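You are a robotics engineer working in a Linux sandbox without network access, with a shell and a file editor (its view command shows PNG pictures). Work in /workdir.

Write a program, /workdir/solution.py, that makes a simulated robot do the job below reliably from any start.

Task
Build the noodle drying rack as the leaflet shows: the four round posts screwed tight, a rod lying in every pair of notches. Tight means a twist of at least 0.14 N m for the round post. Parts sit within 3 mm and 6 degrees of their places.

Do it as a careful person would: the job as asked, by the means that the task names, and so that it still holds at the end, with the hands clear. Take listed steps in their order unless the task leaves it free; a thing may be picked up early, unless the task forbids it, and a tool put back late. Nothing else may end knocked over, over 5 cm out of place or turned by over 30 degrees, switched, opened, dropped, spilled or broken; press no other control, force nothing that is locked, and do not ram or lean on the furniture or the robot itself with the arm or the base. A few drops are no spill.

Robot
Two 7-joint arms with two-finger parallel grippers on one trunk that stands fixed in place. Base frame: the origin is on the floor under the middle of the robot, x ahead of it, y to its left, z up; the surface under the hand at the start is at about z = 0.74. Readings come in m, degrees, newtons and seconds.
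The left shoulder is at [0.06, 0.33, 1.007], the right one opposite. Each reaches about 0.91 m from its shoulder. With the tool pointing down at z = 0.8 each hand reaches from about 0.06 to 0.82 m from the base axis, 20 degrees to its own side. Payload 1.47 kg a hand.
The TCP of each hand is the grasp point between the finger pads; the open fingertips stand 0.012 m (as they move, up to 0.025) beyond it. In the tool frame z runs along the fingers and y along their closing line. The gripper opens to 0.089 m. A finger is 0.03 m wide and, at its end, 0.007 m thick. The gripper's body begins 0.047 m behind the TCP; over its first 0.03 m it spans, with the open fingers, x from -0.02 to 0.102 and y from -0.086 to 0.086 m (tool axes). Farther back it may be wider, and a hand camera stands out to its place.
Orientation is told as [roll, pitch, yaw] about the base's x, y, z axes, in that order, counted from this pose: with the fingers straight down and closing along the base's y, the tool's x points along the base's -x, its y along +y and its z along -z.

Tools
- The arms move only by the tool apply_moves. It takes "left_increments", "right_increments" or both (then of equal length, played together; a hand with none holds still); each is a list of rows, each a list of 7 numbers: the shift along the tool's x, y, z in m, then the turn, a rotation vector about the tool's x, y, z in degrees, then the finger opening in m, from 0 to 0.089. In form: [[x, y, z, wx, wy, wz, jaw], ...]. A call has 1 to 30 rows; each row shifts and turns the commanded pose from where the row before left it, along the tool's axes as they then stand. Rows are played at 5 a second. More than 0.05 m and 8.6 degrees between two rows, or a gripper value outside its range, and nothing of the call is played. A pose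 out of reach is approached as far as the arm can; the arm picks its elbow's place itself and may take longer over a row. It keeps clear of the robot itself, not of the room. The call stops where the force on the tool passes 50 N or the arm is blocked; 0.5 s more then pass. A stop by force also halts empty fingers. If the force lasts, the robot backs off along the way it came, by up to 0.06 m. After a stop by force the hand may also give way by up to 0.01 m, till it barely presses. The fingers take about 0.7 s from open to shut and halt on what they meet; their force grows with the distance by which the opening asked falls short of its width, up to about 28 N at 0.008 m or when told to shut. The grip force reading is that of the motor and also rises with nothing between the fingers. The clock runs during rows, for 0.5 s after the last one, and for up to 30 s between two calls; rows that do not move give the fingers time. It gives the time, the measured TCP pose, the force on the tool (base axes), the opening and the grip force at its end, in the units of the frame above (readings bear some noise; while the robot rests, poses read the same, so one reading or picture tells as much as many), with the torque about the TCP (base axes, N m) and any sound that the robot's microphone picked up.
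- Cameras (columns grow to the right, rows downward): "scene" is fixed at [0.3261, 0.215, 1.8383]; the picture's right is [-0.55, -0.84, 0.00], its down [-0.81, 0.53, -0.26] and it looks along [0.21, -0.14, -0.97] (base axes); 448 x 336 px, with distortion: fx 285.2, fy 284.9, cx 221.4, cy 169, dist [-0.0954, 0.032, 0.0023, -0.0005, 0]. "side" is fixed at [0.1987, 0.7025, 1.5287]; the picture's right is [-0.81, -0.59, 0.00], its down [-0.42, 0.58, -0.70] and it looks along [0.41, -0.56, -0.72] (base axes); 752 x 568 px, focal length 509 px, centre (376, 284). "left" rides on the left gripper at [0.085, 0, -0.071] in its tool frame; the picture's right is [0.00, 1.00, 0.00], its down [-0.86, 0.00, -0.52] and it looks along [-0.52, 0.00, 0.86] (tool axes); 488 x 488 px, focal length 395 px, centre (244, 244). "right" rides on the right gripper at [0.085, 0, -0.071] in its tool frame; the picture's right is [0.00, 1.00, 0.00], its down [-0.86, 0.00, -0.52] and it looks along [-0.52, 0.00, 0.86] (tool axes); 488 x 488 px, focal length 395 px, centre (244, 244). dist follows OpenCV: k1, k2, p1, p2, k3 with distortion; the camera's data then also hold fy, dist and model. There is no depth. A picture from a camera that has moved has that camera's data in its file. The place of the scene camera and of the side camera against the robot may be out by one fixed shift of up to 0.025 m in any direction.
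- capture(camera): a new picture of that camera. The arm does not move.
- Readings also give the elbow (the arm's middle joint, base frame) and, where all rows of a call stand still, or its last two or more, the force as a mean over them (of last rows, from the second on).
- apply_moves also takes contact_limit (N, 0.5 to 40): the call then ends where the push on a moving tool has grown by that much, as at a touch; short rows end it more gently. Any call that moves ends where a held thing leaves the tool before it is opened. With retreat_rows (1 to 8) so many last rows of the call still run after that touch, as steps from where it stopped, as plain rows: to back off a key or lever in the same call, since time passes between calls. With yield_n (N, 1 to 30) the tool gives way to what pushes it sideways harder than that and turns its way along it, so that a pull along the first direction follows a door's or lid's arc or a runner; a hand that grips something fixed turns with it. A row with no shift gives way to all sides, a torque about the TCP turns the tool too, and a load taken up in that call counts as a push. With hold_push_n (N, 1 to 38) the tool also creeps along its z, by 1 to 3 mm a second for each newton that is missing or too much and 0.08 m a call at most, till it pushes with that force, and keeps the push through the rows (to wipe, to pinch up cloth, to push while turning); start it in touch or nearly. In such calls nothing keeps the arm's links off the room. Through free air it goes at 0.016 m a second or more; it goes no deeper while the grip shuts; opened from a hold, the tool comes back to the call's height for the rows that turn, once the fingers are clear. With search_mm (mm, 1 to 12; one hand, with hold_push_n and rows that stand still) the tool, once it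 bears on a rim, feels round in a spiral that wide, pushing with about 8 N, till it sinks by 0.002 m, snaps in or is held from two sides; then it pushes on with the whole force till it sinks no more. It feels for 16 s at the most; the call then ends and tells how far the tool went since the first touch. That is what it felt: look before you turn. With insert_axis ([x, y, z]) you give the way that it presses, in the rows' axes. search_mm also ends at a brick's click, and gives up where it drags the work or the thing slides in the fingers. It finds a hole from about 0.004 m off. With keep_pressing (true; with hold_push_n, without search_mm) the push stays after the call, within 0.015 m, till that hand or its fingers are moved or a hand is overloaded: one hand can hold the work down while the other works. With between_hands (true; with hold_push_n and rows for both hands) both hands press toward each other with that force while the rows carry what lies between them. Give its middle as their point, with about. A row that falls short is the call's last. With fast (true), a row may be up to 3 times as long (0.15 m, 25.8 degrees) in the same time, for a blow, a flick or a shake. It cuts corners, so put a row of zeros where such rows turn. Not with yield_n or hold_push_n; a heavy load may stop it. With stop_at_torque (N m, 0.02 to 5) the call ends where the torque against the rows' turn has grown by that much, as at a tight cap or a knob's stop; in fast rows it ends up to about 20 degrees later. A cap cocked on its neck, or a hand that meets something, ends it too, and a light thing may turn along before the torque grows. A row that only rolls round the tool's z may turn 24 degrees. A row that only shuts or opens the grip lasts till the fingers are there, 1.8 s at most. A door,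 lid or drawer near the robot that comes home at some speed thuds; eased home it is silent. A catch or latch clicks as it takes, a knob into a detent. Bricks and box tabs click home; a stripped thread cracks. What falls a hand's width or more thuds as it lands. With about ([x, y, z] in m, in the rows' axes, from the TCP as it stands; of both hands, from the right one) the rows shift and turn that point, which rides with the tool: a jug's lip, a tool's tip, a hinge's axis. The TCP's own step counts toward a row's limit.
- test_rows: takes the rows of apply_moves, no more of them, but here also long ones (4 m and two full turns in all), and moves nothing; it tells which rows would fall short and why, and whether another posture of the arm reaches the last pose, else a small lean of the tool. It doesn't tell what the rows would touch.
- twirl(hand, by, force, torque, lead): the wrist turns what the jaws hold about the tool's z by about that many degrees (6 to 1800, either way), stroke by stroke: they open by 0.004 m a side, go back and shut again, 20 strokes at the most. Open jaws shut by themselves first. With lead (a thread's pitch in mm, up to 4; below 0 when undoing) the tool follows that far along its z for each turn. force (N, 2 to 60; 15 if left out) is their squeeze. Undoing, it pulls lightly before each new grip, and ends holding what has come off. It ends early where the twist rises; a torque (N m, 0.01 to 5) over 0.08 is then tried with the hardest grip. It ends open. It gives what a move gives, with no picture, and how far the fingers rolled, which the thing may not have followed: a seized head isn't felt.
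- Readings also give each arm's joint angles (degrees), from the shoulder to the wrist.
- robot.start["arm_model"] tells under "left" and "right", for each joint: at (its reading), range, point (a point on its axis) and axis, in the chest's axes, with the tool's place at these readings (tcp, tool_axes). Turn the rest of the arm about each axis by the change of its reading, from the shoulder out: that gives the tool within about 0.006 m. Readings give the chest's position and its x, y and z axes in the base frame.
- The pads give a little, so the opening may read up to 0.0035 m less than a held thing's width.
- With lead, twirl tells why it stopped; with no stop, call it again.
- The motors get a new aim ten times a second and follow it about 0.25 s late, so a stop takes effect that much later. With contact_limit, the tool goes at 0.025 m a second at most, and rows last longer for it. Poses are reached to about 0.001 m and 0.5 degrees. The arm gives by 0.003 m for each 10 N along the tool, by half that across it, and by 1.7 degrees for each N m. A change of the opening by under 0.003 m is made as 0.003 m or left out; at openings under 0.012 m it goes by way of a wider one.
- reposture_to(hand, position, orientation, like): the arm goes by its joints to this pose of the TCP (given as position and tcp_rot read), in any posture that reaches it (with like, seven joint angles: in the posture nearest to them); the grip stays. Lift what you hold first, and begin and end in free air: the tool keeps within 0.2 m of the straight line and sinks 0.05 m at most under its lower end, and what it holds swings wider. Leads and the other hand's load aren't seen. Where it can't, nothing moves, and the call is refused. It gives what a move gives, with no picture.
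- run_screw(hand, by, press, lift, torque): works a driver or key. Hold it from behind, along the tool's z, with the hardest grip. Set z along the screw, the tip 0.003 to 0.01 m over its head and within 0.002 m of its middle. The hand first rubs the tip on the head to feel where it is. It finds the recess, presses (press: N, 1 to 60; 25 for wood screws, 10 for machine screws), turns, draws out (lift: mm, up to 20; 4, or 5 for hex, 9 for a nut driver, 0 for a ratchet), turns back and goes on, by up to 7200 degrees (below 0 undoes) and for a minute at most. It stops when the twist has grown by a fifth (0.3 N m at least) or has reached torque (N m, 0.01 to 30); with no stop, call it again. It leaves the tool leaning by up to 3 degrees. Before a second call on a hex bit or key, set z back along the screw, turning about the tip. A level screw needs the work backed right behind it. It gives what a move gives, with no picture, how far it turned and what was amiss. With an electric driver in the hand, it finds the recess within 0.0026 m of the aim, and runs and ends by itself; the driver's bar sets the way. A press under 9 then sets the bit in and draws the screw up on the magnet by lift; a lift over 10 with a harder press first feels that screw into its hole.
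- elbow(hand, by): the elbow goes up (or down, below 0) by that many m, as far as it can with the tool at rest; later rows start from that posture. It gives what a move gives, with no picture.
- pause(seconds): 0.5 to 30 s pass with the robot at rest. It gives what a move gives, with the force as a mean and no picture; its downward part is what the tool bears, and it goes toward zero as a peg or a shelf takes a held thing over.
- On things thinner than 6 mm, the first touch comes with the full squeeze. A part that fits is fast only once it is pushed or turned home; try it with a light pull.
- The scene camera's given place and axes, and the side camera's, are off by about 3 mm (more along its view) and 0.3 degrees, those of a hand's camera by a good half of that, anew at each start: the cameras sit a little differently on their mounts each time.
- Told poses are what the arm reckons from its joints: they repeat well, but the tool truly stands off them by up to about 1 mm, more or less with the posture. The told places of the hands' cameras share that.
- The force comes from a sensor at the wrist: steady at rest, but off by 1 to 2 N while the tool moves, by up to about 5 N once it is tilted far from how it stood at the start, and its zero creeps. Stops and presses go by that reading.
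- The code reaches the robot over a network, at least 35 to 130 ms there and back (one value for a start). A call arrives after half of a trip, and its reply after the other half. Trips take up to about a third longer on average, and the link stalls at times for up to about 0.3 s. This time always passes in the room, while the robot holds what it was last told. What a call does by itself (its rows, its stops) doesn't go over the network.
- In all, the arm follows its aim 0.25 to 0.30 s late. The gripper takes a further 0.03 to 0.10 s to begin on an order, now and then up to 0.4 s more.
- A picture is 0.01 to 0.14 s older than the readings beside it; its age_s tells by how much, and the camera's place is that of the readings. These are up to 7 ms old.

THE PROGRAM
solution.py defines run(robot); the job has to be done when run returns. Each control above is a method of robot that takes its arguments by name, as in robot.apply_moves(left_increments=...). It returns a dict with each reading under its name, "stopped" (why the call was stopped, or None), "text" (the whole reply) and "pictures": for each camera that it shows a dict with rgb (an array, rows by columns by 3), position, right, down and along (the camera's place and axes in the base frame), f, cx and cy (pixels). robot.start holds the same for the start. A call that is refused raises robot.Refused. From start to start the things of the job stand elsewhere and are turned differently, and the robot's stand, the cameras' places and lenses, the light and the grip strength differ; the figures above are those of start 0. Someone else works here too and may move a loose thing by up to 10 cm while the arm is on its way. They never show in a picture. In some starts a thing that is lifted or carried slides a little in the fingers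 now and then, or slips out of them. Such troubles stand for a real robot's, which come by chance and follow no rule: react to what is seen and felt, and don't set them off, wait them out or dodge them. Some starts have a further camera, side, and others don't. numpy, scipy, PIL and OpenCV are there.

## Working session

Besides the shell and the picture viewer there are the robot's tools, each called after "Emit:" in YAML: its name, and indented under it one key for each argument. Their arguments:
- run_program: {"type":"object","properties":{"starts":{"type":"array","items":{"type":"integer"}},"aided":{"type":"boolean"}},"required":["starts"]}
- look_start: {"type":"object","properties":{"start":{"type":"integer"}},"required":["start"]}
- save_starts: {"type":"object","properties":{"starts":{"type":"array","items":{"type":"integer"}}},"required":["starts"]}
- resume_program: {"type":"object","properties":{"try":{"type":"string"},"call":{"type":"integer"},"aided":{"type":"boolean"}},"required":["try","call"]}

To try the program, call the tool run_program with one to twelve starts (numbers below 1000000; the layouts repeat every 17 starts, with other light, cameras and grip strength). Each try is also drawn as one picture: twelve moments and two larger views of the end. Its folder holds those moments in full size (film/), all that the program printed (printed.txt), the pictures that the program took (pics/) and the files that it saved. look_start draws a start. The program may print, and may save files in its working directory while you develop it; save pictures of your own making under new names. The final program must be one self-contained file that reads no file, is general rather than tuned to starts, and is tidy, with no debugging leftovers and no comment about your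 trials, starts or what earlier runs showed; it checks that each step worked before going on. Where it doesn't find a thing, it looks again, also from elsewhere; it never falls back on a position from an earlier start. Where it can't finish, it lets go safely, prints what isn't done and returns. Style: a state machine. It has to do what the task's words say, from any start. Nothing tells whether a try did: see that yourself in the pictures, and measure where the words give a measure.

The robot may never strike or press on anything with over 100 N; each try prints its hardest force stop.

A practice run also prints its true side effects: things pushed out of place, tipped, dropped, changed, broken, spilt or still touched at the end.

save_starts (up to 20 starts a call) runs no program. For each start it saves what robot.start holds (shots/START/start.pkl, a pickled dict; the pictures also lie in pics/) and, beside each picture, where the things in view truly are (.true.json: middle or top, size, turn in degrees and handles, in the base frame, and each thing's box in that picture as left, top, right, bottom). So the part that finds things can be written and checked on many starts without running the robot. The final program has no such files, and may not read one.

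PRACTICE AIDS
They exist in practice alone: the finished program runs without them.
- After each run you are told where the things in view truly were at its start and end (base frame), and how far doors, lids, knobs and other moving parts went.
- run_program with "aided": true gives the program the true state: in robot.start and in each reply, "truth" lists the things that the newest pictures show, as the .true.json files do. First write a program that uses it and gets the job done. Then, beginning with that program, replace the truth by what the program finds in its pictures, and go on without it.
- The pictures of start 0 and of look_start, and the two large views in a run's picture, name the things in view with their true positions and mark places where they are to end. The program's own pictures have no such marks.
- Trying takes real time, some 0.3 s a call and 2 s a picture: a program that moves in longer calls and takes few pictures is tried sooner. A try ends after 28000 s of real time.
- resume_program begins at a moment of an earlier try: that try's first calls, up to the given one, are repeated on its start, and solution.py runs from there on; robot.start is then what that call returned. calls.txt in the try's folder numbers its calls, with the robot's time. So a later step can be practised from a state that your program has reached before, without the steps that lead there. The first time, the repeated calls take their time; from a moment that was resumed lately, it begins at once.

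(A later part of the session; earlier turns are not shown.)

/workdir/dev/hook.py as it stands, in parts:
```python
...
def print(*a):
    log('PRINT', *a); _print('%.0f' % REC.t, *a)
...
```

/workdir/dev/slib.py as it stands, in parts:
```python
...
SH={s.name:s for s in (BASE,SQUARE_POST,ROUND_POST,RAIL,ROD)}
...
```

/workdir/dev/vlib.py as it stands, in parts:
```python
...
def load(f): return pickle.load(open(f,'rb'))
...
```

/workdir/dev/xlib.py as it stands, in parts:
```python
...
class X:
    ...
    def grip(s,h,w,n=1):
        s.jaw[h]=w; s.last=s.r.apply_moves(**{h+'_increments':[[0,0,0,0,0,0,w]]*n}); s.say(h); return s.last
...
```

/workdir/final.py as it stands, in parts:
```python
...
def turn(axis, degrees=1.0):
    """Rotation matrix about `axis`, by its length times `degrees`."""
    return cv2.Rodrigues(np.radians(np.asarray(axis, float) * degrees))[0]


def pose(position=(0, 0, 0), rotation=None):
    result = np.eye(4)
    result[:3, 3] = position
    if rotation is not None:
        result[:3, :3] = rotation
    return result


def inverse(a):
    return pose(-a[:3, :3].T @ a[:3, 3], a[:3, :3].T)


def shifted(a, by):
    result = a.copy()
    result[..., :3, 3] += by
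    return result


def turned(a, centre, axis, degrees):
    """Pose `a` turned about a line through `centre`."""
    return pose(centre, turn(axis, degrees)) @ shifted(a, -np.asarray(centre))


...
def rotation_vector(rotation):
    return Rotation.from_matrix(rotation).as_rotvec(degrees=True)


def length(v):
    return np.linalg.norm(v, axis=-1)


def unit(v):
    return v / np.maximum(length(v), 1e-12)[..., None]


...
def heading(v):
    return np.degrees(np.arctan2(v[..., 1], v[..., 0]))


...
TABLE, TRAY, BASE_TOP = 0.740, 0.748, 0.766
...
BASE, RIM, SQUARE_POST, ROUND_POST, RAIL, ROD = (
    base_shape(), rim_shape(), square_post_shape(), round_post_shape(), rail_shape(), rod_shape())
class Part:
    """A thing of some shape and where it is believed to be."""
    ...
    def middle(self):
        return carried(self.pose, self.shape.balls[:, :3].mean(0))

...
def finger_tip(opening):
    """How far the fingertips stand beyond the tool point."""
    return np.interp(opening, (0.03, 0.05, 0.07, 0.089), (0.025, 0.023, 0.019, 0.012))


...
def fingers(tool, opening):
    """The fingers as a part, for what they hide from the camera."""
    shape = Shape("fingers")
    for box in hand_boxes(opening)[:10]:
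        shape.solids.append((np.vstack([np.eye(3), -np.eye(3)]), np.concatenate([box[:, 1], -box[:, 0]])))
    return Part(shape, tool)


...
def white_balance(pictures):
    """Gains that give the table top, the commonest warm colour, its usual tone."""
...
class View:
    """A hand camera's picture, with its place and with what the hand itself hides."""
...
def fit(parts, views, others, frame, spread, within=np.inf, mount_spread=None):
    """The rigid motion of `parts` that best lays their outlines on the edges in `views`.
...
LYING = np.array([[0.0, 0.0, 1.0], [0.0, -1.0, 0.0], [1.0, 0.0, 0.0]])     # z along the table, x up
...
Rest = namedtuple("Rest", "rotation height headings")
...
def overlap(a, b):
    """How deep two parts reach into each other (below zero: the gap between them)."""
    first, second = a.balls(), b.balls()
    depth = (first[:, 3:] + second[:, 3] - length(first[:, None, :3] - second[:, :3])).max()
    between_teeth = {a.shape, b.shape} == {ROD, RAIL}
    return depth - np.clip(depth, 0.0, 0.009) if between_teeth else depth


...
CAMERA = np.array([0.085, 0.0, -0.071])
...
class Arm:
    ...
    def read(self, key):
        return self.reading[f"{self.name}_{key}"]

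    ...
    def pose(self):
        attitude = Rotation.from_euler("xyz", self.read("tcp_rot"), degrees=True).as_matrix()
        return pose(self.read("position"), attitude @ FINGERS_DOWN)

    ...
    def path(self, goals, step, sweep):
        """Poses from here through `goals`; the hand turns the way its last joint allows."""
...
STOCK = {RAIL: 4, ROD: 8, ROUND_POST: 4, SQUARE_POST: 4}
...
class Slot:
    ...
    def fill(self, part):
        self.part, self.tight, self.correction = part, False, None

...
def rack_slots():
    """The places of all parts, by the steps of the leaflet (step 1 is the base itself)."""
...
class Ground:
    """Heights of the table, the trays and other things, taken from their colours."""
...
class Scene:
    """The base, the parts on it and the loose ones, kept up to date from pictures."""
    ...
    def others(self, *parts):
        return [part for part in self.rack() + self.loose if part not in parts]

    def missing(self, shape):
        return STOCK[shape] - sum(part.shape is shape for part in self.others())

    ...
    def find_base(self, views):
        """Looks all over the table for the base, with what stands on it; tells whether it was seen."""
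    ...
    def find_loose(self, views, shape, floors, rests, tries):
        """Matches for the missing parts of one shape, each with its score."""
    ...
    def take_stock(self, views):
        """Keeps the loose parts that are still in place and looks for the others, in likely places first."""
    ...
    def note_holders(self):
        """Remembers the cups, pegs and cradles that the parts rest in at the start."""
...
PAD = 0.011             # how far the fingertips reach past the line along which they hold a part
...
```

View /workdir/v/a.png

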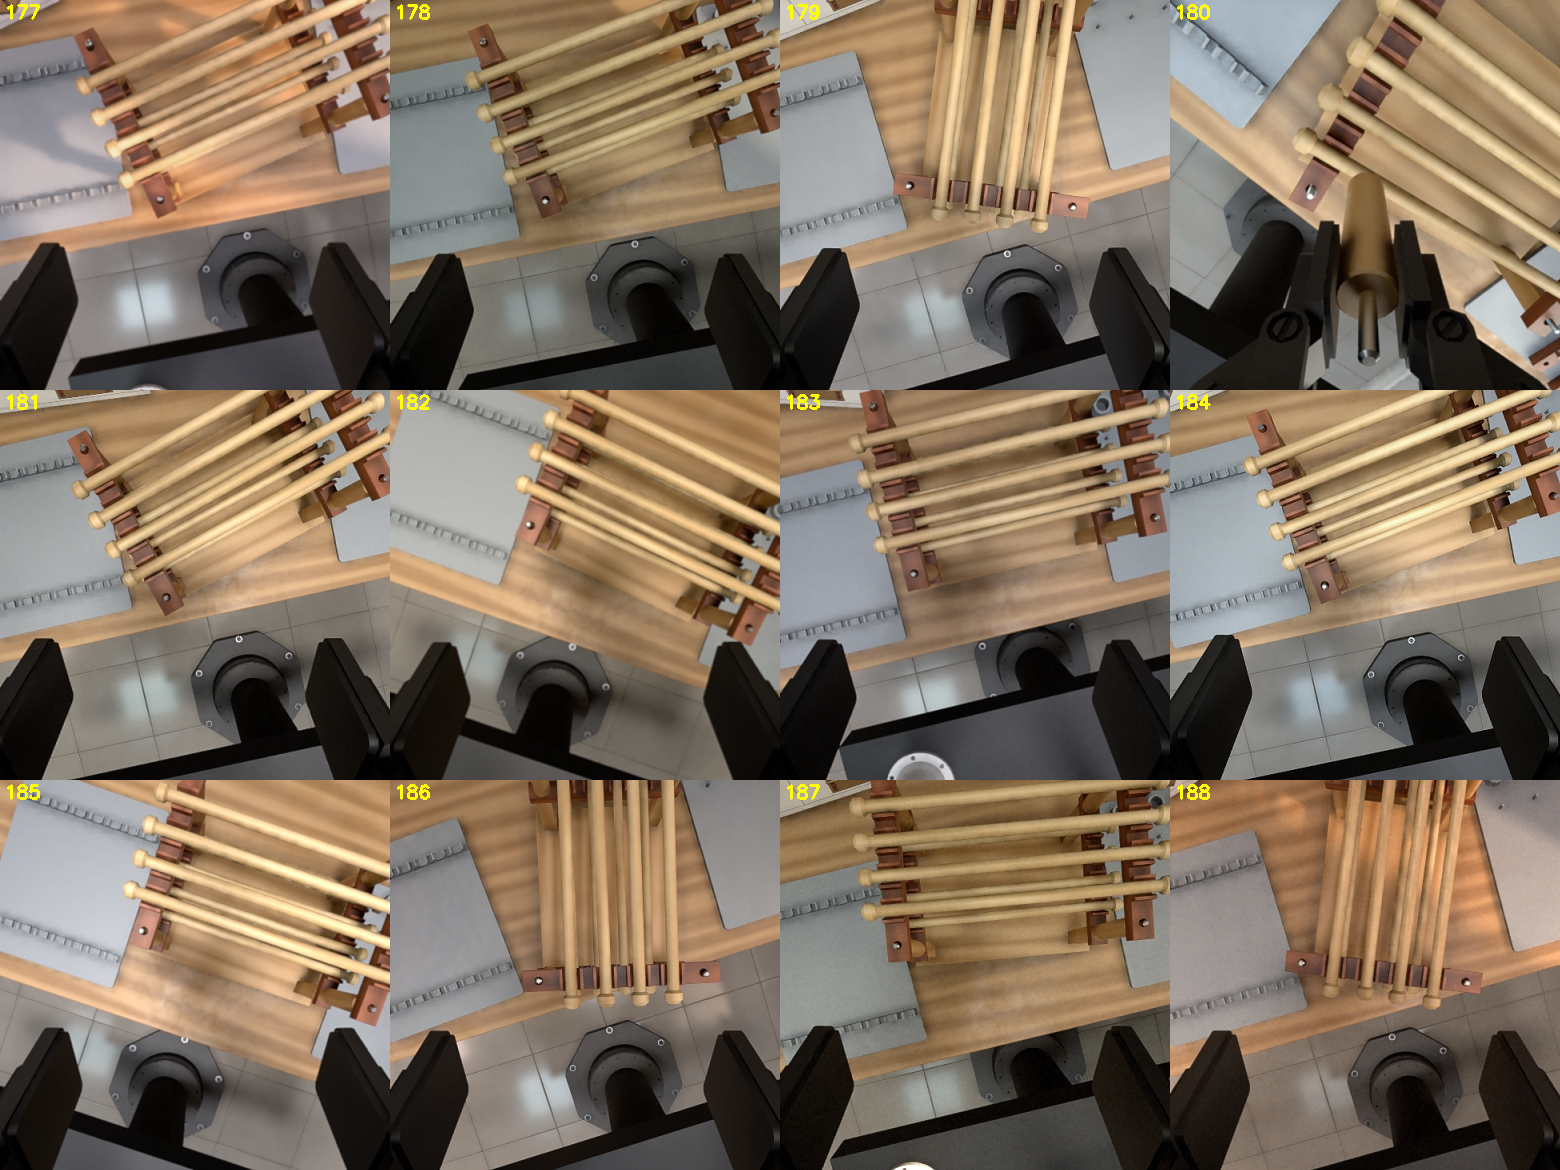

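```bash
cd /workdir && ls -la runs/044_start180; tail -5 runs/044_start180/calls.txt; cat runs/044_start180/printed.txt; ls -la --time-style=full-iso runs/044_start180/pics | sort -k6,7 | tail -3; ls -la --time-style=full-iso dev/rp_*.pkl v/rp?.txt; ls -ld --time-style=full-iso runs/044_*; free -m; dmesg 2>/dev/null | tail -5; cat /sys/fs/cgroup/memory.events /sys/fs/cgroup/memory.max /sys/fs/cgroup/memory.peak 2>/dev/null; df -h /workdir
```

```text
total 184
drwxr-xr-x   4 agent agent   4096 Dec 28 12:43 .
drwxr-xr-x 178 agent agent   4096 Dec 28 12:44 ..
drwxr-xr-x   2 agent agent  36864 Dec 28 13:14 .link
drwxr-xr-x   2 agent agent  12288 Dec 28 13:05 pics
-rw-r--r--   1 agent agent     75 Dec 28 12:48 printed.txt
-rw-r--r--   1 agent agent 121767 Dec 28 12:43 solution.py
step 2, square post at [0.125, -0.085, 0.0] on the base: it does not go in
-rw-r--r-- 1 agent agent 647428 1970-01-01 00:00:00.000000000 +0000 000_side.png
drwxr-xr-x 4 agent agent   4096 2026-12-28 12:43:56.063843566 +0000 ..
drwxr-xr-x 2 agent agent  12288 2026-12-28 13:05:17.627293720 +0000 .
-rw-r--r-- 1 agent agent 3538811 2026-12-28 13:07:51.103937665 +0000 dev/rp_042_start154.pkl
-rw-r--r-- 1 agent agent 3404722 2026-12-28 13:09:11.652724428 +0000 dev/rp_042_start155.pkl
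-rw-r--r-- 1 agent agent 4032567 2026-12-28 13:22:27.723846572 +0000 dev/rp_042_start159.pkl
-rw-r--r-- 1 agent agent 4464430 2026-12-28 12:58:19.475276083 +0000 dev/rp_043_start165.pkl
-rw-r--r-- 1 agent agent 4137525 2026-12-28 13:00:55.574207006 +0000 dev/rp_043_start166.pkl
-rw-r--r-- 1 agent agent 4312458 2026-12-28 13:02:47.246652110 +0000 dev/rp_043_start167.pkl
-rw-r--r-- 1 agent agent 3971433 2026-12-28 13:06:01.892857582 +0000 dev/rp_043_start168.pkl
-rw-r--r-- 1 agent agent 4643855 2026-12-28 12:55:36.956995093 +0000 dev/rp_043_start169.pkl
-rw-r--r-- 1 agent agent 4177972 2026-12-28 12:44:18.775240623 +0000 dev/rp_043_start170.pkl
-rw-r--r-- 1 agent agent 4057784 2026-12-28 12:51:33.667258966 +0000 dev/rp_043_start171.pkl
-rw-r--r-- 1 agent agent     218 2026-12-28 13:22:27.723846572 +0000 v/rp1.txt
-rw-r--r-- 1 agent agent      26 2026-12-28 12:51:33.671258967 +0000 v/rp2.txt
drwxr-xr-x 4 agent agent 4096 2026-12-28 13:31:23.139359750 +0000 runs/044_start177
drwxr-xr-x 4 agent agent 4096 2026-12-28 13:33:35.971365353 +0000 runs/044_start178
drwxr-xr-x 4 agent agent 4096 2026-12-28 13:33:42.123365613 +0000 runs/044_start179
drwxr-xr-x 4 agent agent 4096 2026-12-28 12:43:56.063843566 +0000 runs/044_start180
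drwxr-xr-x 4 agent agent 4096 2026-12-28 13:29:07.371354024 +0000 runs/044_start181
drwxr-xr-x 4 agent agent 4096 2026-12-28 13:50:51.003409009 +0000 runs/044_start182
drwxr-xr-x 4 agent agent 4096 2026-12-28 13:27:33.135350049 +0000 runs/044_start183
drwxr-xr-x 4 agent agent 4096 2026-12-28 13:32:34.115362744 +0000 runs/044_start184
drwxr-xr-x 4 agent agent 4096 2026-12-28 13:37:16.391374650 +0000 runs/044_start185
drwxr-xr-x 4 agent agent 4096 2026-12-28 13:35:34.619370357 +0000 runs/044_start186
drwxr-xr-x 4 agent agent 4096 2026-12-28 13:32:33.983362738 +0000 runs/044_start187
drwxr-xr-x 4 agent agent 4096 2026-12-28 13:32:41.471363054 +0000 runs/044_start188
               total        used        free      shared  buff/cache   available
Mem:            3984         442        3222          13         595        3542
Swap:              0           0           0
Filesystem      Size  Used Avail Use% Mounted on
/dev/vda        252G   26G   56G  32% /tail: cannot open 'runs/044_start180/calls.txt' for reading: No such file or directory
```

```bash
cd /workdir && python3 - <<'E'
import glob,json,numpy as np
ps=sorted(glob.glob('runs/044_start182/pics/*.json'),key=lambda p:int(p.split('/')[-1].split('_')[0]))
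T={int(l.split()[0]):l.split()[1] for l in open('runs/044_start182/calls.txt')}
out=[]
for p in ps:
    n=int(p.split('/')[-1].split('_')[0])
    if 330<n<1000:
        j=json.load(open(p)); out.append('%s@%s(%.2f,%.2f,%.2f)'%(p.split('/')[-1][:-5].replace('_right','r').replace('_left','l'),T.get(n),*j['position']))
print(' '.join(out))
E
ls runs/044_start180/pics | sed 's/_.*//' | sort -n | tail -1
```

```text
331l@704.0(0.70,0.29,0.85) 337l@713.1(0.52,-0.15,1.06) 344l@725.3(0.57,-0.10,1.04) 347l@729.4(0.54,-0.08,1.21) 349l@730.9(0.54,0.04,1.21) 351l@734.8(0.67,0.05,1.21) 353l@739.8(0.66,-0.08,1.21) 359r@747.3(0.60,-0.02,1.21) 362r@751.5(0.66,-0.02,1.21) 364r@753.4(0.66,0.06,1.03) 366r@755.5(0.67,0.06,0.96) 373r@768.9(0.66,0.06,1.04) 376r@773.9(0.60,-0.02,1.21) 378r@776.5(0.63,-0.02,1.21) 380r@781.5(0.66,0.05,1.05) 382r@784.6(0.65,0.05,0.98) 388r@792.4(0.65,0.05,1.05) 391r@796.9(0.60,-0.02,1.21) 393r@801.6(0.59,-0.02,1.21) 396r@806.5(0.62,0.07,1.04) 398r@808.9(0.62,0.07,0.97) 404r@819.0(0.62,0.07,1.04) 406r@821.3(0.54,-0.08,1.21) 408r@825.1(0.54,0.05,1.21) 410r@827.8(0.66,0.05,1.21) 412r@830.6(0.66,-0.08,1.21) 415r@832.8(0.71,-0.22,1.01) 417r@869.4(0.71,-0.22,0.94) 426r@880.9(0.50,-0.51,1.19) 428r@884.0(0.71,-0.51,1.19) 430r@888.8(0.71,-0.31,1.19) 432r@892.8(0.50,-0.31,1.19) 435r@895.3(0.50,-0.11,1.19) 437r@897.6(0.71,-0.11,1.19) 441l@903.9(0.50,0.41,1.19) 443l@906.3(0.71,0.41,1.19) 445l@910.9(0.71,0.21,1.19) 447l@913.1(0.50,0.21,1.19) 451l@917.2(0.50,0.01,1.19) 453l@950.7(0.71,0.01,1.19) 455l@952.3(0.54,-0.08,1.21) 457l@954.8(0.54,0.04,1.21) 459l@957.8(0.66,0.05,1.21) 461l@960.9(0.66,-0.08,1.21) 465l@967.8(0.53,0.50,1.19) 467l@971.7(0.74,0.50,1.19) 469l@974.9(0.74,0.30,1.19) 471l@977.3(0.53,0.30,1.19) 474l@979.7(0.53,0.10,1.19) 476l@982.1(0.74,0.10,1.19) 480r@988.1(0.53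,-0.42,1.19) 482r@991.9(0.74,-0.42,1.19) 484r@994.1(0.74,-0.22,1.19) 486r@996.2(0.53,-0.22,1.19) 489r@998.3(0.53,-0.02,1.19) 491r@1034.5(0.74,-0.02,1.19) 493r@1038.0(0.54,-0.08,1.21) 495r@1042.9(0.54,0.05,1.21) 498r@1045.5(0.67,0.05,1.21) 500r@1051.9(0.66,-0.08,1.21) 503r@1060.5(0.45,-0.47,1.19) 505r@1065.5(0.66,-0.47,1.19) 507r@1068.6(0.66,-0.27,1.19) 509r@1070.2(0.45,-0.27,1.19) 513r@1078.3(0.45,-0.07,1.19) 515r@1141.5(0.66,-0.07,1.19) 519l@1201.3(0.45,0.45,1.19) 521l@1205.2(0.66,0.45,1.19) 523l@1209.5(0.66,0.25,1.19) 525l@1213.4(0.45,0.25,1.19) 528l@1219.5(0.45,0.05,1.19) 530l@1223.7(0.66,0.05,1.19) 532l@1227.4(0.54,-0.08,1.21) 534l@1230.9(0.54,0.05,1.21) 536l@1235.0(0.66,0.05,1.21) 538l@1238.9(0.66,-0.08,1.21) 544r@1249.9(0.72,-0.36,1.01) 546r@1254.0(0.72,-0.36,0.94) 552r@1265.3(0.74,0.15,1.12) 558r@1276.0(0.74,0.10,1.14) 560r@1280.8(0.75,0.12,1.15) 693r@1545.9(0.74,0.11,1.14) 696r@1550.0(0.75,-0.33,0.99) 701r@1557.5(0.54,-0.49,1.19) 704r@1561.0(0.75,-0.49,1.19) 706r@1563.6(0.75,-0.29,1.19) 708r@1568.0(0.54,-0.29,1.19) 710r@1570.1(0.54,-0.09,1.19) 712r@1572.1(0.75,-0.09,1.19) 715l@1574.2(0.54,0.43,1.19) 717l@1609.2(0.75,0.43,1.19) 719l@1611.8(0.75,0.23,1.19) 721l@1614.0(0.54,0.23,1.19) 724l@1616.7(0.54,0.03,1.19) 726l@1621.0(0.75,0.03,1.19) 728l@1624.2(0.53,-0.08,1.31) 730l@1628.9(0.54,0.04,1.31) 732l@1632.8(0.66,0.05,1.31) 734l@1635.2(0.66,-0.08,1.31) 738l@1640.0(0.49,0.51,1.19) 740l@1642.3(0.70,0.51,1.19) 742l@1644.2(0.70,0.31,1.19) 744l@1646.9(0.49,0.31,1.19) 747l@1654.6(0.49,0.11,1.19) 749l@1656.8(0.70,0.11,1.19) 753r@1693.5(0.49,-0.41,1.19) 755r@1695.5(0.70,-0.41,1.19) 757r@1698.9(0.70,-0.21,1.19) 759r@1703.7(0.49,-0.21,1.19) 762r@1710.9(0.49,-0.01,1.19) 764r@1715.5(0.70,-0.01,1.19) 766r@1722.6(0.54,-0.08,1.31) 768r@1726.2(0.54,0.05,1.31) 770r@1727.9(0.66,0.05,1.31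) 772r@1730.0(0.66,-0.08,1.31) 776r@1746.0(0.47,-0.50,1.19) 778r@1752.9(0.68,-0.50,1.19) 780r@1759.7(0.68,-0.30,1.19) 782r@1766.7(0.47,-0.30,1.19) 785r@1774.8(0.48,-0.11,1.19) 787r@1782.0(0.68,-0.10,1.19) 791l@1795.6(0.47,0.42,1.19) 793l@1802.4(0.68,0.42,1.19) 795l@1809.5(0.68,0.22,1.19) 797l@1816.2(0.47,0.22,1.19) 800l@1829.5(0.47,0.02,1.19) 802l@1836.4(0.69,0.02,1.19) 804l@1841.5(0.54,-0.08,1.31) 806l@1843.7(0.54,0.05,1.31) 808l@1846.6(0.66,0.05,1.31) 810l@1849.7(0.66,-0.08,1.31) 816r@1859.0(0.76,-0.43,0.99) 818r@1862.2(0.76,-0.43,0.92) 823r@1870.8(0.65,0.16,1.10) 829r@1881.2(0.60,0.17,1.12) 831r@1882.0(0.60,0.16,1.11) 890r@2040.8(0.62,0.12,1.12) 894r@2047.1(0.76,-0.29,1.00) 896r@2050.2(0.76,-0.30,0.92) 901r@2057.6(0.76,-0.09,1.10) 907r@2066.4(0.77,-0.13,1.12) 909r@2069.5(0.76,-0.13,1.11) 965r@2211.2(0.75,-0.20,1.12) 967r@2217.9(0.55,-0.45,1.19) 969r@2224.9(0.76,-0.45,1.19) 971r@2231.6(0.76,-0.25,1.19) 973r@2238.6(0.55,-0.25,1.19) 975r@2245.9(0.55,-0.05,1.19) 977r@2252.8(0.76,-0.05,1.19) 981l@2266.7(0.55,0.47,1.19) 983l@2273.7(0.76,0.47,1.19) 986l@2281.8(0.76,0.27,1.19) 988l@2288.5(0.55,0.27,1.19) 991l@2300.2(0.55,0.07,1.19) 993l@2302.3(0.76,0.07,1.19) 995l@2305.3(0.54,-0.08,1.31) 997l@2308.4(0.54,0.05,1.31) 999l@2311.5(0.66,0.05,1.31)
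599
```

```bash
cd /workdir && cat > dev/mp.py <<'E'
"""mp.py run scale cols n n n ... -> montage of a try's saved pictures"""
import sys,glob,cv2,numpy as np
run,sc,cols=sys.argv[1],float(sys.argv[2]),int(sys.argv[3]); ims=[]
for n in sys.argv[4:]:
    p=glob.glob('/workdir/runs/%s/pics/%03d_*.png'%(run,int(n)))[0]
    im=cv2.resize(cv2.imread(p),None,fx=sc,fy=sc,interpolation=cv2.INTER_AREA if sc<1 else cv2.INTER_CUBIC); cv2.putText(im,n,(4,18),0,.6,(0,255,255),2); ims.append(im)
while len(ims)%cols: ims.append(ims[0]*0)
cv2.imwrite('/workdir/v/a.png',np.vstack([np.hstack(ims[i:i+cols]) for i in range(0,len(ims),cols)]))
E
python3 dev/mp.py 044_start182 0.8 4 415 417 430 437 484 491 507 515 696 706 759 764
```

```text
(no output)
```

View /workdir/v/a.png

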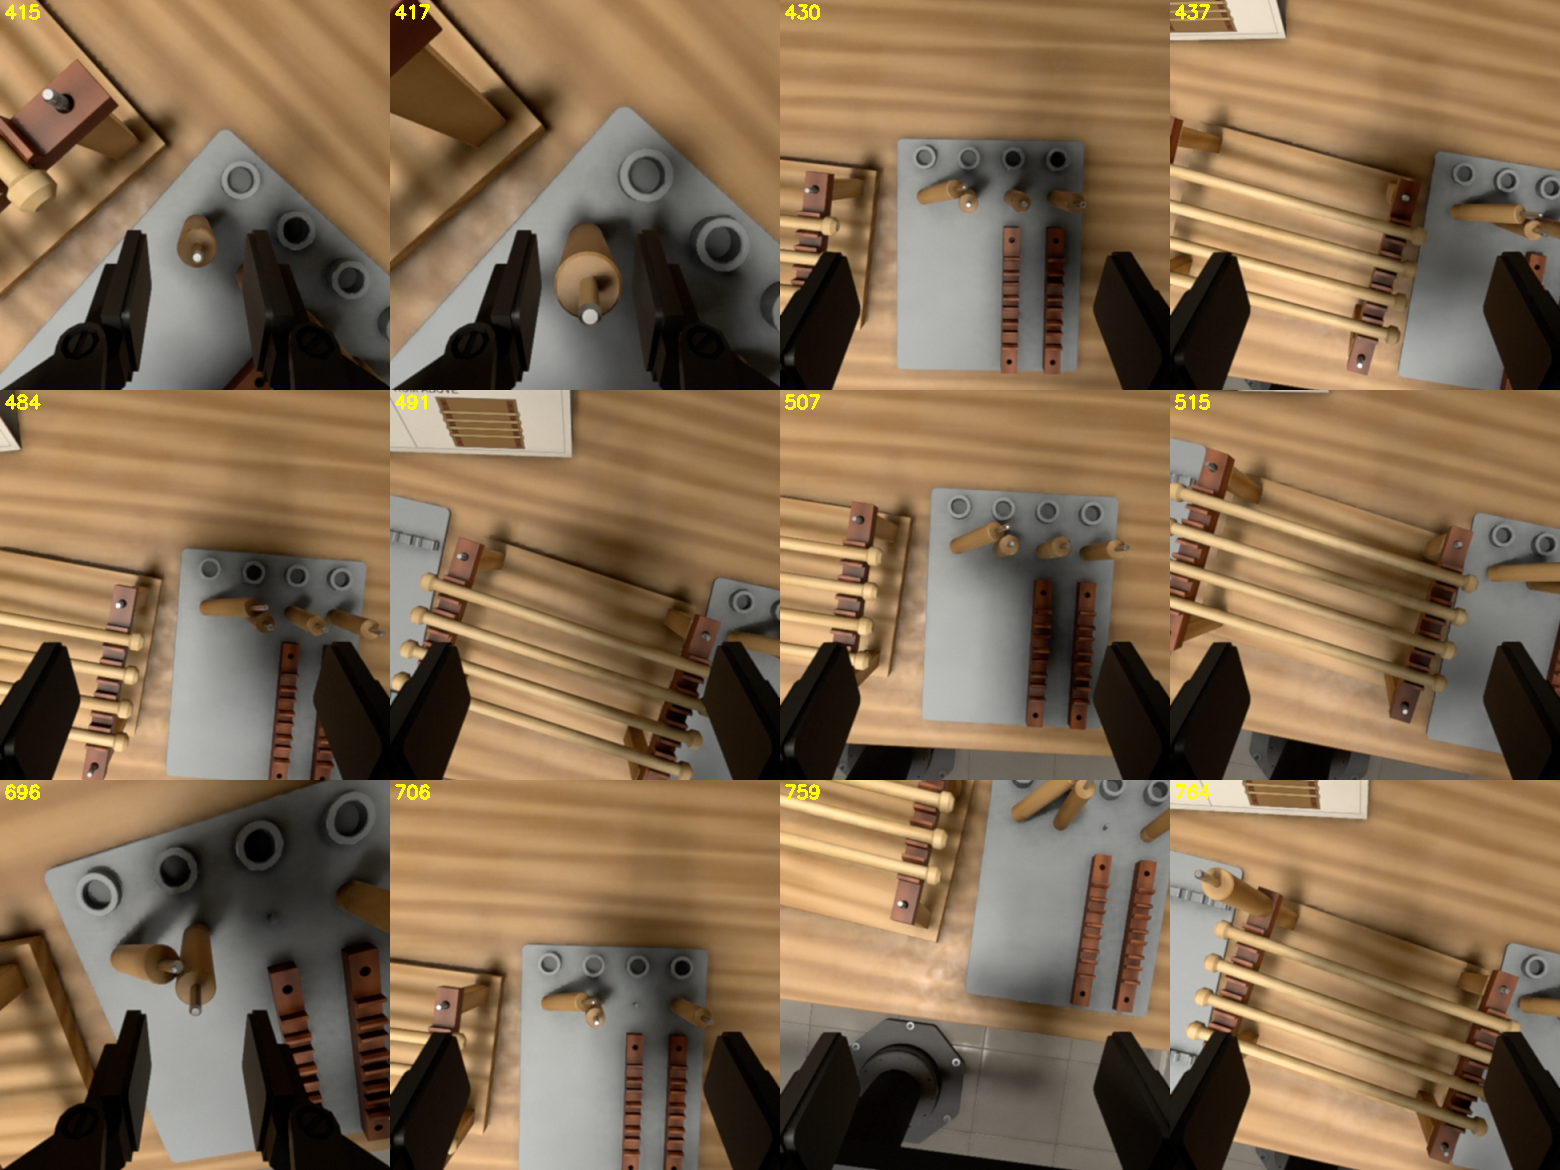

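```bash
cd /workdir && ls v/*.txt | head -30; cat dev/rp_dump.py; python3 - <<'E'
import pickle
first,calls=pickle.load(open('runs/042_start154/calls.pkl','rb'))
for n,k,r in calls[::-1]:
    if isinstance(r,dict) and r.get('truth'):
        for t in r['truth']: print(t)
        break
E
```

```text
v/b044.txt
v/rp1.txt
v/rp2.txt
v/s7a.txt
v/s7b.txt
import sys,pickle,numpy as np,cv2,os,io,contextlib
sys.path.insert(0,'/workdir/dev'); import replay
cv2.setNumThreads(1)
for run in sys.argv[1:]:
    m,robot=replay.load('/workdir/runs/'+run); held=[]; reviews=[]
    f=m.Builder.load_has_slid
    def g(self,view):
        a=self.arm; n=robot.i; pic=robot.calls[n-1][2]['pictures'][a.name]
        e=dict(n=n,pic=pic,tool=a.pose,width=a.read('width'),shape=a.load.shape.name,load=a.load.pose.copy(),name=a.name,mount=a.mount,balance=a.balance)
        e['slid']=f(self,view); e['after']=a.load.pose.copy(); held.append(e); return e['slid']
    m.Builder.load_has_slid=g
    r=m.Scene.review
    def review(self,views):
        r(self,views); reviews.append((robot.i,self.base.pose.copy(),[s.part.pose.copy() if s.part else None for s in self.slots],[s.correction for s in self.slots]))
    m.Scene.review=review
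    with contextlib.redirect_stdout(io.StringIO()): m.run(robot,dump=False)
    pickle.dump((held,reviews),open(f'/workdir/dev/rp_{run}.pkl','wb')); print(run,robot.i,len(robot.calls),len(held),flush=True)
{'name': 'noodle rack base', 'centre': [0.651, -0.057, 0.753], 'size': [0.3, 0.22, 0.026], 'yaw': 156.0, 'tilt': 0, 'foot_top_z': [0.74, 0.766]}
{'name': 'square post', 'centre': [0.8, -0.029, 0.82], 'size': [0.022, 0.022, 0.137], 'yaw': -27.0, 'tilt': 0, 'foot_top_z': [0.752, 0.889]}
{'name': 'square post', 'centre': [0.732, -0.185, 0.82], 'size': [0.022, 0.022, 0.137], 'yaw': -117.0, 'tilt': 0, 'foot_top_z': [0.752, 0.889]}
{'name': 'square post', 'centre': [0.571, 0.071, 0.82], 'size': [0.022, 0.022, 0.137], 'yaw': -27.0, 'tilt': 0, 'foot_top_z': [0.752, 0.889]}
{'name': 'square post', 'centre': [0.503, -0.085, 0.82], 'size': [0.022, 0.022, 0.137], 'yaw': -27.0, 'tilt': 0, 'foot_top_z': [0.752, 0.889]}
{'name': 'notched rail', 'centre': [0.538, -0.006, 0.873], 'size': [0.022, 0.204, 0.025], 'yaw': -23.0, 'tilt': 0, 'foot_top_z': [0.861, 0.886]}
{'name': 'notched rail', 'centre': [0.766, -0.108, 0.984], 'size': [0.022, 0.204, 0.025], 'yaw': 157.0, 'tilt': 0, 'foot_top_z': [0.972, 0.997]}
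{'name': 'notched rail', 'centre': [0.766, -0.106, 0.873], 'size': [0.022, 0.204, 0.025], 'yaw': 157.0, 'tilt': 0, 'foot_top_z': [0.861, 0.886]}
{'name': 'notched rail', 'centre': [0.537, -0.008, 0.984], 'size': [0.022, 0.204, 0.025], 'yaw': -23.0, 'tilt': 0, 'foot_top_z': [0.972, 0.997]}
{'name': 'drying rod', 'centre': [0.671, -0.012, 0.994], 'size': [0.31, 0.017, 0.017], 'yaw': -24.0, 'tilt': 0, 'foot_top_z': [0.985, 1.002]}
{'name': 'drying rod', 'centre': [0.658, -0.043, 0.994], 'size': [0.31, 0.017, 0.017], 'yaw': -24.0, 'tilt': 0, 'foot_top_z': [0.985, 1.002]}
{'name': 'drying rod', 'centre': [0.643, -0.074, 0.994], 'size': [0.31, 0.017, 0.017], 'yaw': -24.0, 'tilt': 0, 'foot_top_z': [0.985, 1.002]}
{'name': 'drying rod', 'centre': [0.63, -0.104, 0.994], 'size': [0.31, 0.017, 0.017], 'yaw': -24.0, 'tilt': 0, 'foot_top_z': [0.985, 1.002]}
{'name': 'drying rod', 'centre': [0.672, -0.01, 0.883], 'size': [0.31, 0.017, 0.017], 'yaw': -24.0, 'tilt': 0, 'foot_top_z': [0.874, 0.891]}
{'name': 'drying rod', 'centre': [0.659, -0.04, 0.883], 'size': [0.31, 0.017, 0.017], 'yaw': -24.0, 'tilt': 0, 'foot_top_z': [0.874, 0.891]}
{'name': 'drying rod', 'centre': [0.645, -0.072, 0.883], 'size': [0.31, 0.017, 0.017], 'yaw': -23.0, 'tilt': 0, 'foot_top_z': [0.874, 0.891]}
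```

```bash
cd /workdir && cat dev/slib.py | head -60; cat dev/ed.py
```

```text
exec(open('/workdir/dev/vlib.py').read())
SH={s.name:s for s in (BASE,SQUARE_POST,ROUND_POST,RAIL,ROD)}
class FakeRobot: start={'left_width':0.089,'right_width':0.089,'left_tcp_rot':[0,0,0],'right_tcp_rot':[0,0,0],'left_position':[.4,.1,1.1],'right_position':[.4,-.1,1.1]}
arms=[Arm(FakeRobot,'right'),Arm(FakeRobot,'left')]
def saved_scene(name):
    d=load(f'/workdir/dev/sc_{name}.pkl'); sc=Scene(); sc.base=Part(BASE,d['base']); sc.loose=[Part(SH[n],p) for n,p in d['loose']]; sc.holders=d['holders']
    sc.ground=Ground.__new__(Ground); sc.ground.__dict__=d['ground']
    for s,(p,t) in zip(sc.slots,d['slots']):
        if p: s.part=Part(SH[p[0]],p[1]); s.tight=t
    return sc
def scene_of(s):
    b,L,h,g=load('/workdir/dev/scenes.pkl')[s]; sc=Scene(); sc.base=Part(BASE,b); sc.loose=[Part(SH[n],p) for n,p in L]; sc.holders=h
    sc.ground=Ground.__new__(Ground); sc.ground.__dict__=g; return sc
def plot(sc,f='v/a.png',extra=()):
    S=4; h=sc.ground.heights
    im=np.dstack([np.where(h>0.75,60,np.where(h>0.741,150,200))]*3).astype(np.uint8); im=cv2.resize(im,None,fx=2,fy=2,interpolation=cv2.INTER_NEAREST)
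    px=lambda p:(int((p[1]+0.76)/0.001),int((p[0]-0.24)/0.001))
    cv2.polylines(im,[np.array([px(carried(sc.base.pose,(x*.15,y*.11,0))) for x,y in ((1,1),(1,-1),(-1,-1),(-1,1))])],True,(0,0,0))
    cv2.line(im,px((sc.ground.edge,-1)),px((sc.ground.edge,1)),(255,0,0))
    for b in sc.holders: cv2.circle(im,px(b),int(b[3]*1000),(255,255,0),1)
    for p in sc.others(sc.base)+list(extra):
        for b in p.balls(): cv2.circle(im,px(b),int(b[3]*1000),(0,0,255) if p in sc.loose else (0,160,0) if p in extra else (0,90,160),1)
    if os.path.exists(f): os.remove(f)
    cv2.imwrite(f,im[::-1,::-1])
def stock_case(name):
    d=load(f'/workdir/dev/ts_{name}.pkl'); sc=Scene(); sc.base=Part(BASE,d['base']); sc.loose=[Part(SH[n],p) for n,p in d['loose']]; sc.holders=d['holders']
    if d['ground']: sc.ground=Ground.__new__(Ground); sc.ground.__dict__=d['ground']
    for s,(p,t) in zip(sc.slots,d['slots']):
        if p: s.part=Part(SH[p[0]],p[1]); s.tight=t
    return sc,[View({**p,'rgb':cv2.imdecode(p['rgb'],1)},[fingers(t,w)],c,m,b) for p,t,w,c,m,b in d['views']]
class Ed:
    def __init__(s,name): s.p=f'/workdir/src/{name}.py'; s.s=open(s.p).read()
    def rep(s,a,b,n=1):
        assert s.s.count(a)==n,(a,s.s.count(a)); s.s=s.s.replace(a,b); return s
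    def between(s,a,b,new):
        i=s.s.index(a); j=s.s.index(b,i); s.s=s.s[:i]+new+s.s[j:]; return s
    def save(s): open(s.p,'w').write(s.s)
```

```bash
cd /workdir && cat dev/vlib.py | head -30; cat > v/bias.py <<'E'
exec(open('/workdir/dev/vlib.py').read())
import pickle
np.set_printoptions(precision=1,suppress=True,linewidth=200)
for run in ('042_start154','042_start155','042_start159'):
    held,rev=pickle.load(open(f'/workdir/dev/rp_{run}.pkl','rb'))
    first,calls=pickle.load(open(f'/workdir/runs/{run}/calls.pkl','rb'))
    n,base,poses,corr=rev[-1]
    T=[r['truth'] for _,_,r in calls[:n] if isinstance(r,dict) and r.get('truth')][-1]
    tb=[t for t in T if 'base' in t['name']][0]; posts=np.array([t['centre'] for t in T if t['name']=='square post'])
    print(run,'base believed-true',(base[:2,3]-posts.mean(0)[:2])*1000, heading(base[:3,0]), tb['yaw'])
    tbase=base.copy(); tbase[:2,3]=(posts.mean(0)[:2]*4+tb['centre'][:2])/5
    for s,p in zip(rack_slots(),poses):
        if s.shape in (RAIL,ROD) and s.step>5:
            m=Part(s.shape,p).middle; t=min(T,key=lambda t:length(np.array(t['centre'])-m))
            print('  ',s.shape.name,'believed',(m-Part(s.shape,base@s.place).middle)[:2]*1000,'true',(t['centre']-Part(s.shape,tbase@s.place).middle)[:2]*1000)
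E
python3 v/bias.py
```

```text
import pickle,sys,os,time,glob
for _f in ('a_head','b_parts','c_vision','c2_search','d_arm','e_scene','f_plan','g_states'):
    if os.path.exists(f'/workdir/src/{_f}.py'): exec(compile(open(f'/workdir/src/{_f}.py').read(),_f,'exec'))
np.set_printoptions(precision=4,suppress=True,linewidth=170)
def load(f): return pickle.load(open(f,'rb'))
def mkview(p,mount=np.eye(4),bal=np.ones(3)): return View(p,[fingers(p['tool'],p['width'])],p.get('arm','left'),mount,bal)
def lying(yaw,roll=0): return turn(Z,yaw)@LYING@turn(Z,roll)
def true_parts(T):
    P=[]
    for t in T:
        c=np.array(t['centre'])
        if 'base' in t['name']: P.append(Part(BASE,pose([c[0],c[1],BASE_TOP],turn(Z,t['yaw']))))
        elif 'square' in t['name']:
            P.append(Part(SQUARE_POST,pose([c[0],c[1],TRAY+TENON],turn(Z,t['yaw'])))); P.append(Part(ROUND_POST,pose([c[0]-0.053,c[1],TRAY])))
        elif 'rail' in t['name']:
            R=lying(t['yaw']+90,0 if c[2]>0.755 else 90); P.append(Part(RAIL,pose(c-0.0125*R[:,0],R)))
        elif 'rod' in t['name']: P.append(Part(ROD,pose(c,lying(t['yaw']))))
    return P
def draw(view,parts,others=(),scale=2,im=None,col=(0,255,0)):
    if im is None: im=cv2.resize(view.colour[:,:,::-1],None,fx=scale,fy=scale,interpolation=cv2.INTER_CUBIC).clip(0,255).astype(np.uint8)
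    for p in parts:
        pts,n=view.outline([p],[q for q in list(parts)+list(others) if q is not p])
        for u in (view.project(pts)+0.5)*scale-0.5: cv2.circle(im,(int(round(u[0])),int(round(u[1]))),int(scale>2.5)*2,col,-1)
    return im
def save(f,ims,cols):
    ims=list(ims)
    while len(ims)%cols: ims.append(ims[0]*0)
    if os.path.exists(f): os.remove(f)
    cv2.imwrite(f,np.vstack([np.hstack(ims[i:i+cols]) for i in range(0,len(ims),cols)]))
042_start154 base believed-true [0.2 1.8] -23.291669912437918 156.0
   rail believed [-0.7 -0.9] true [ 0.4 -0.4]
   rail believed [-1.1 -1.5] true [-0.2 -1.6]
   rod believed [-1.5 -0.9] true [-1.2 -0.2]
   rod believed [-1.5 -0.9] true [-1.7 -1.4]
   rod believed [-0.8 -1.2] true [-0.1 -1.6]
   rod believed [-0.9 -1.1] true [-0.6 -1.8]
042_start155 base believed-true [0.2 0.6] -19.92121932069154 160.0
   rail believed [0.7 0.6] true [0.9 0.6]
   rail believed [0.2 0.2] true [0.9 0.8]
   rod believed [-0.5  0.8] true [-0.2  0.1]
   rod believed [0.4 0.5] true [0.2 0.2]
   rod believed [0.7 0.4] true [0.6 1.2]
   rod believed [-0.6  0.8] true [0.  1.3]
042_start159 base believed-true [ 0.5 -0.9] -84.74324002396975 -85.0
   rail believed [0.7 0.5] true [1.3 0.5]
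   rail believed [ 0.  -0.8] true [ 0.3 -0.5]
   rod believed [ 0.4 -0.6] true [ 0.6 -0.3]
   rod believed [0.3 0.4] true [0.7 0.6]
   rod believed [ 0.5 -1.7] true [ 0.9 -1.6]
   rod believed [ 0.5 -1.4] true [ 1.  -0.7]
```

```bash
cd /workdir && cat > v/c182.py <<'E'
exec(open('/workdir/dev/slib.py').read())
import json
RUN='/workdir/runs/044_start182/pics'
ALL=sorted({int(os.path.basename(p).split('_')[0]):p for p in glob.glob(RUN+'/*.png') if not os.path.basename(p).startswith('000')}.items())
CAM=pose(CAMERA,np.column_stack([[0,1,0],unit(np.array([-0.856,0,-0.517])),unit(np.array([-0.517,0,0.856]))]))
def snap(n):
    p=dict(ALL)[n]; j=json.load(open(p[:-3]+'json')); j['rgb']=cv2.imread(p)[...,::-1].copy()
    cam=pose(j['position'],Rotation.from_matrix(np.column_stack([j['right'],j['down'],j['along']])).as_matrix())
    return j,[fingers(cam@inverse(CAM),0.089)],'left' if 'left' in p else 'right'
def views_of(ns,cal): 
    S=[snap(n) for n in ns]; return [View(j,h,c,*cal[c]) for j,h,c in S]
E
cat > v/c182a.py <<'E'
exec(open('/workdir/v/c182.py').read())
ns=[n for n,_ in ALL][:18]; S=[snap(n) for n in ns]; print([(n,s[2]) for n,s in zip(ns,S)])
cal={c:[np.eye(4),white_balance([j for j,_,k in S[:12] if k==c])] for c in ('left','right')}
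sc=Scene(); print(sc.find_base(views_of(ns[:12],cal)))
for c in (S[12][2],S[15][2]):
    v=views_of([n for n,s in zip(ns,S) if s[2]==c],cal)
    f=fit([sc.base],v,[],sc.base.pose,[0.003,0.003,0,0,0,1.0],mount_spread=[0.0015,0.0015,0.004,0.2,0.2,0.2]); print(f.score); cal[c][0]=f.mount; sc.base.pose=f.motion@sc.base.pose
V=views_of(ns[:12],cal); sc.take_stock(V); sc.ground=Ground(V,sc.base,sc.loose); sc.note_holders()
print(len(sc.loose))
pickle.dump((cal,sc.base.pose,[(p.shape.name,p.pose) for p in sc.loose],sc.holders,sc.ground.__dict__),open('/workdir/v/c182.pkl','wb'))
for p in sc.loose: print(p.shape.name,p.middle)
E
time python3 v/c182a.py
```

```text
[(9, 'right'), (11, 'right'), (14, 'right'), (16, 'right'), (20, 'right'), (22, 'right'), (27, 'left'), (29, 'left'), (32, 'left'), (34, 'left'), (38, 'left'), (40, 'left'), (44, 'left'), (47, 'left'), (49, 'left'), (58, 'right'), (60, 'right'), (63, 'right')]
True
0.5907579274899313
0.6112147372636616
20
rail [ 0.5483 -0.3008  0.7599]
rail [ 0.5483 -0.4205  0.7593]
rail [ 0.5479 -0.2411  0.76  ]
rail [ 0.5482 -0.3605  0.7591]
rod [0.6211 0.3918 0.7605]
rod [0.6214 0.4241 0.7608]
rod [0.6205 0.3596 0.7606]
rod [0.6203 0.3276 0.7615]
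rod [0.6201 0.2959 0.7624]
round post [ 0.6902 -0.3601  0.812 ]
round post [ 0.6902 -0.4203  0.8122]
round post [ 0.6899 -0.3003  0.8121]
round post [ 0.6893 -0.2402  0.8116]
square post [ 0.7431 -0.3602  0.8222]
square post [ 0.7437 -0.4202  0.8225]
square post [ 0.7432 -0.3004  0.8224]
rod [0.6191 0.2319 0.7626]
rod [0.6194 0.2639 0.7626]
rod [0.6194 0.1998 0.7627]
square post [ 0.742  -0.2392  0.8209]
real	3m5.462s
user	4m40.005s
sys	0m0.807s
```

```bash
cd /workdir; diff -r src dev/src_043 && echo src-same; cmp solution.py dev/solution_clean_043.py && echo solution-clean; ps aux --sort=-%cpu | head -5 | cut -c1-170; uptime; ls -la v/c182.pkl
```

```text
src-same
solution-clean
USER       PID %CPU %MEM    VSZ   RSS TTY      STAT START   TIME COMMAND
root         1  0.6  0.4  69332 16592 ?        S<Ll Dec27   8:23 /process_api --firecracker-init --addr 0.0.0.0:2024 --max-ws-buffer-size 32768 --block-local-connections 
root        51  0.3  0.0      0     0 ?        S    Dec27   4:15 [kswapd0]
root      9976  0.3  0.0      0     0 ?        I    13:21   0:07 [kdamond.0]
 14:00:41 up 20:35,  0 users,  load average: 0.07, 0.46, 1.87
-rw-r--r-- 1 agent agent 2193839 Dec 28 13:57 v/c182.pkl
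```

```bash
cd /workdir && cat > v/c182b.py <<'E'
exec(open('/workdir/v/c182.py').read())
cv2.setNumThreads(1)
cal,base,L,holders,g=load('/workdir/v/c182.pkl')
def scene():
    sc=Scene(); sc.base=Part(BASE,base.copy()); sc.holders=holders; sc.ground=Ground.__new__(Ground); sc.ground.__dict__=g
    P=[Part(SH[n],p.copy()) for n,p in L]
    sc.loose=[p for p in P if p.shape is RAIL and p.middle[1]<-0.33 or p.shape is ROD and p.middle[1]>0.31 or p.shape is ROUND_POST and p.middle[1]<-0.27]
    for s in sc.slots[:10]: s.fill(Part(s.shape,base@s.place))
    return sc
if __name__=='__main__':
  for a,b in ((426,461),(465,500)):
    V=views_of([n for n,_ in ALL if a<=n<=b],cal); sc=scene(); print({s.name:sc.missing(s) for s in STOCK})
    for deg in (40,50,60,70,78):
        rot=turn(Y,-deg)@LYING; rest=Rest(rot,-np.min(ROUND_POST.edges[:,0]@rot[2]),np.arange(0,360,12))
        t=time.process_time(); m=sc.find_loose(V,ROUND_POST,[TRAY-0.003],[rest],1)
        print(deg,rot[:,2],'%.1fs'%(time.process_time()-t),[(round(s,2),p.pose[:3,3],p.pose[:3,2],round(max(overlap(p,o) for o in sc.others()),4)) for s,p in m],flush=True)
E
time python3 v/c182b.py
```

```text
{'rail': 0, 'rod': 0, 'round post': 1, 'square post': 0}
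40 [0.766  0.     0.6428] 6.0s []
50 [0.6428 0.     0.766 ] 6.3s []
60 [0.5   0.    0.866] 6.3s [(np.float64(0.85), array([ 0.6902, -0.2404,  0.7555]), array([ 0.1426, -0.4971,  0.8559]), np.float64(0.0005))]
70 [0.342  0.     0.9397] 6.1s [(np.float64(0.85), array([ 0.6902, -0.2404,  0.7556]), array([ 0.1422, -0.4962,  0.8565]), np.float64(0.0004))]
78 [0.2079 0.     0.9781] 6.1s []
{'rail': 0, 'rod': 0, 'round post': 1, 'square post': 0}
40 [0.766  0.     0.6428] 5.7s []
50 [0.6428 0.     0.766 ] 5.3s []
60 [0.5   0.    0.866] 6.9s []
70 [0.342  0.     0.9397] 5.9s [(np.float64(0.76), array([ 0.6902, -0.2404,  0.7563]), array([ 0.1395, -0.4991,  0.8552]), np.float64(0.0007))]
78 [0.2079 0.     0.9781] 5.9s []
real	0m58.481s
user	1m3.956s
sys	0m0.599s
```

```bash
cd /workdir && cat > v/held.py <<'E'
exec(open('/workdir/dev/slib.py').read())
cv2.setNumThreads(1)
def cases():
    for f in sorted(glob.glob('/workdir/dev/rp_04*.pkl')):
        for e in load(f)[0]:
            p={**e['pic'],'rgb':cv2.imdecode(e['pic']['png'],1)}
            yield f[-7:-4],e,View(p,[fingers(e['tool'],e['width'])],e['name'],e['mount'],e['balance'])
def trial(e,view,tip,sink,play):
    held=Part(SH[e['shape']],e['tool']@e['load']); grip=e['tool']@pose((finger_tip(0.0)-PAD)*Z)
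    guess=shifted(turned(np.eye(4),grip[:3,3],grip[:3,1],tip),-sink*Z)
    f=fit([Part(held.shape,guess@held.pose)],[view],[],grip,[0.004,0.0007,0.004,0.5,play,0.5]); return f,f.motion@guess,grip,held
def show(f,m,grip,held):
    return '%.2f d%s r%5.1f'%(f.score,np.round((m@grip-grip)[:3,3]@grip[:3,:3]*1000).astype(int),rotation_vector(m[:3,:3])@grip[:3,1])
if __name__=='__main__':
  for run,e,view in cases():
    held=Part(SH[e['shape']],e['tool']@e['load']); grip=e['tool']@pose((finger_tip(0.0)-PAD)*Z)
    firm=fit([held],[view],[],grip,[0.001,0.0007,0.001,0.5,1.0,0.5])
    now=e['tool']@e['after']@inverse(held.pose)
    nowf=fit([Part(held.shape,now@held.pose)],[view],[],grip,[0.0002]*3+[0.1]*3)
    alt=max((trial(e,view,*a) for a in ((0,0.012,1.0),(0,0.012,4.0),(0,0.02,2.0))),key=lambda t:t[0].score)
    if e['slid'] or alt[0].score>nowf.score+0.01 or nowf.score<0.55:
        print(run,e['n'],e['shape'],'firm %.2f'%firm.score,'now',show(nowf,now,grip,held),e['slid'],'| deep',show(*alt),flush=True)
E
time python3 v/held.py
```

```text
154 100 square post firm 0.79 now 0.82 d[-2  0  2] r  0.7 True | deep 0.82 d[-3  0  3] r  1.0
155 109 square post firm 0.58 now 0.75 d[-4 -1  5] r  0.6 True | deep 0.75 d[-5 -1  6] r  0.8
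166 63 square post firm 0.66 now 0.65 d[0 0 0] r -0.1 False | deep 0.66 d[-4  0  3] r  1.0
167 124 square post firm 0.70 now 0.76 d[-2  1  3] r  0.0 True | deep 0.64 d[-2  0 10] r -3.0
167 383 round post firm 0.73 now 0.80 d[-2  0  3] r -0.4 True | deep 0.68 d[-7  0  9] r -0.5
168 59 square post firm 0.71 now 0.75 d[-2  0  2] r -0.0 True | deep 0.60 d[-7  0 11] r -1.0
169 125 square post firm 0.75 now 0.78 d[-3 -1  2] r  0.8 True | deep 0.65 d[-4 -1  9] r -1.1
169 157 square post firm 0.66 now 0.72 d[-2 -1  2] r  1.4 True | deep 0.65 d[-1 -1  4] r  0.9
170 92 square post firm 0.51 now 0.51 d[-2  0 -1] r  0.0 False | deep 0.76 d[-3  0 19] r  2.1
170 96 square post firm 0.56 now 0.68 d[-1  0 18] r  0.3 True | deep 0.75 d[-2  0 20] r  2.2
171 118 square post firm 0.42 now 0.43 d[0 0 0] r -0.0 False | deep 0.75 d[-5  0 20] r  0.4
171 122 square post firm 0.47 now 0.56 d[-5  0  9] r  2.9 True | deep 0.82 d[-7  0 21] r -0.3
171 127 square post firm 0.54 now 0.84 d[ 0  0 10] r -5.3 True | deep 0.84 d[-1  0 11] r -5.0
real	0m21.251s
user	0m40.251s
sys	0m0.948s
```

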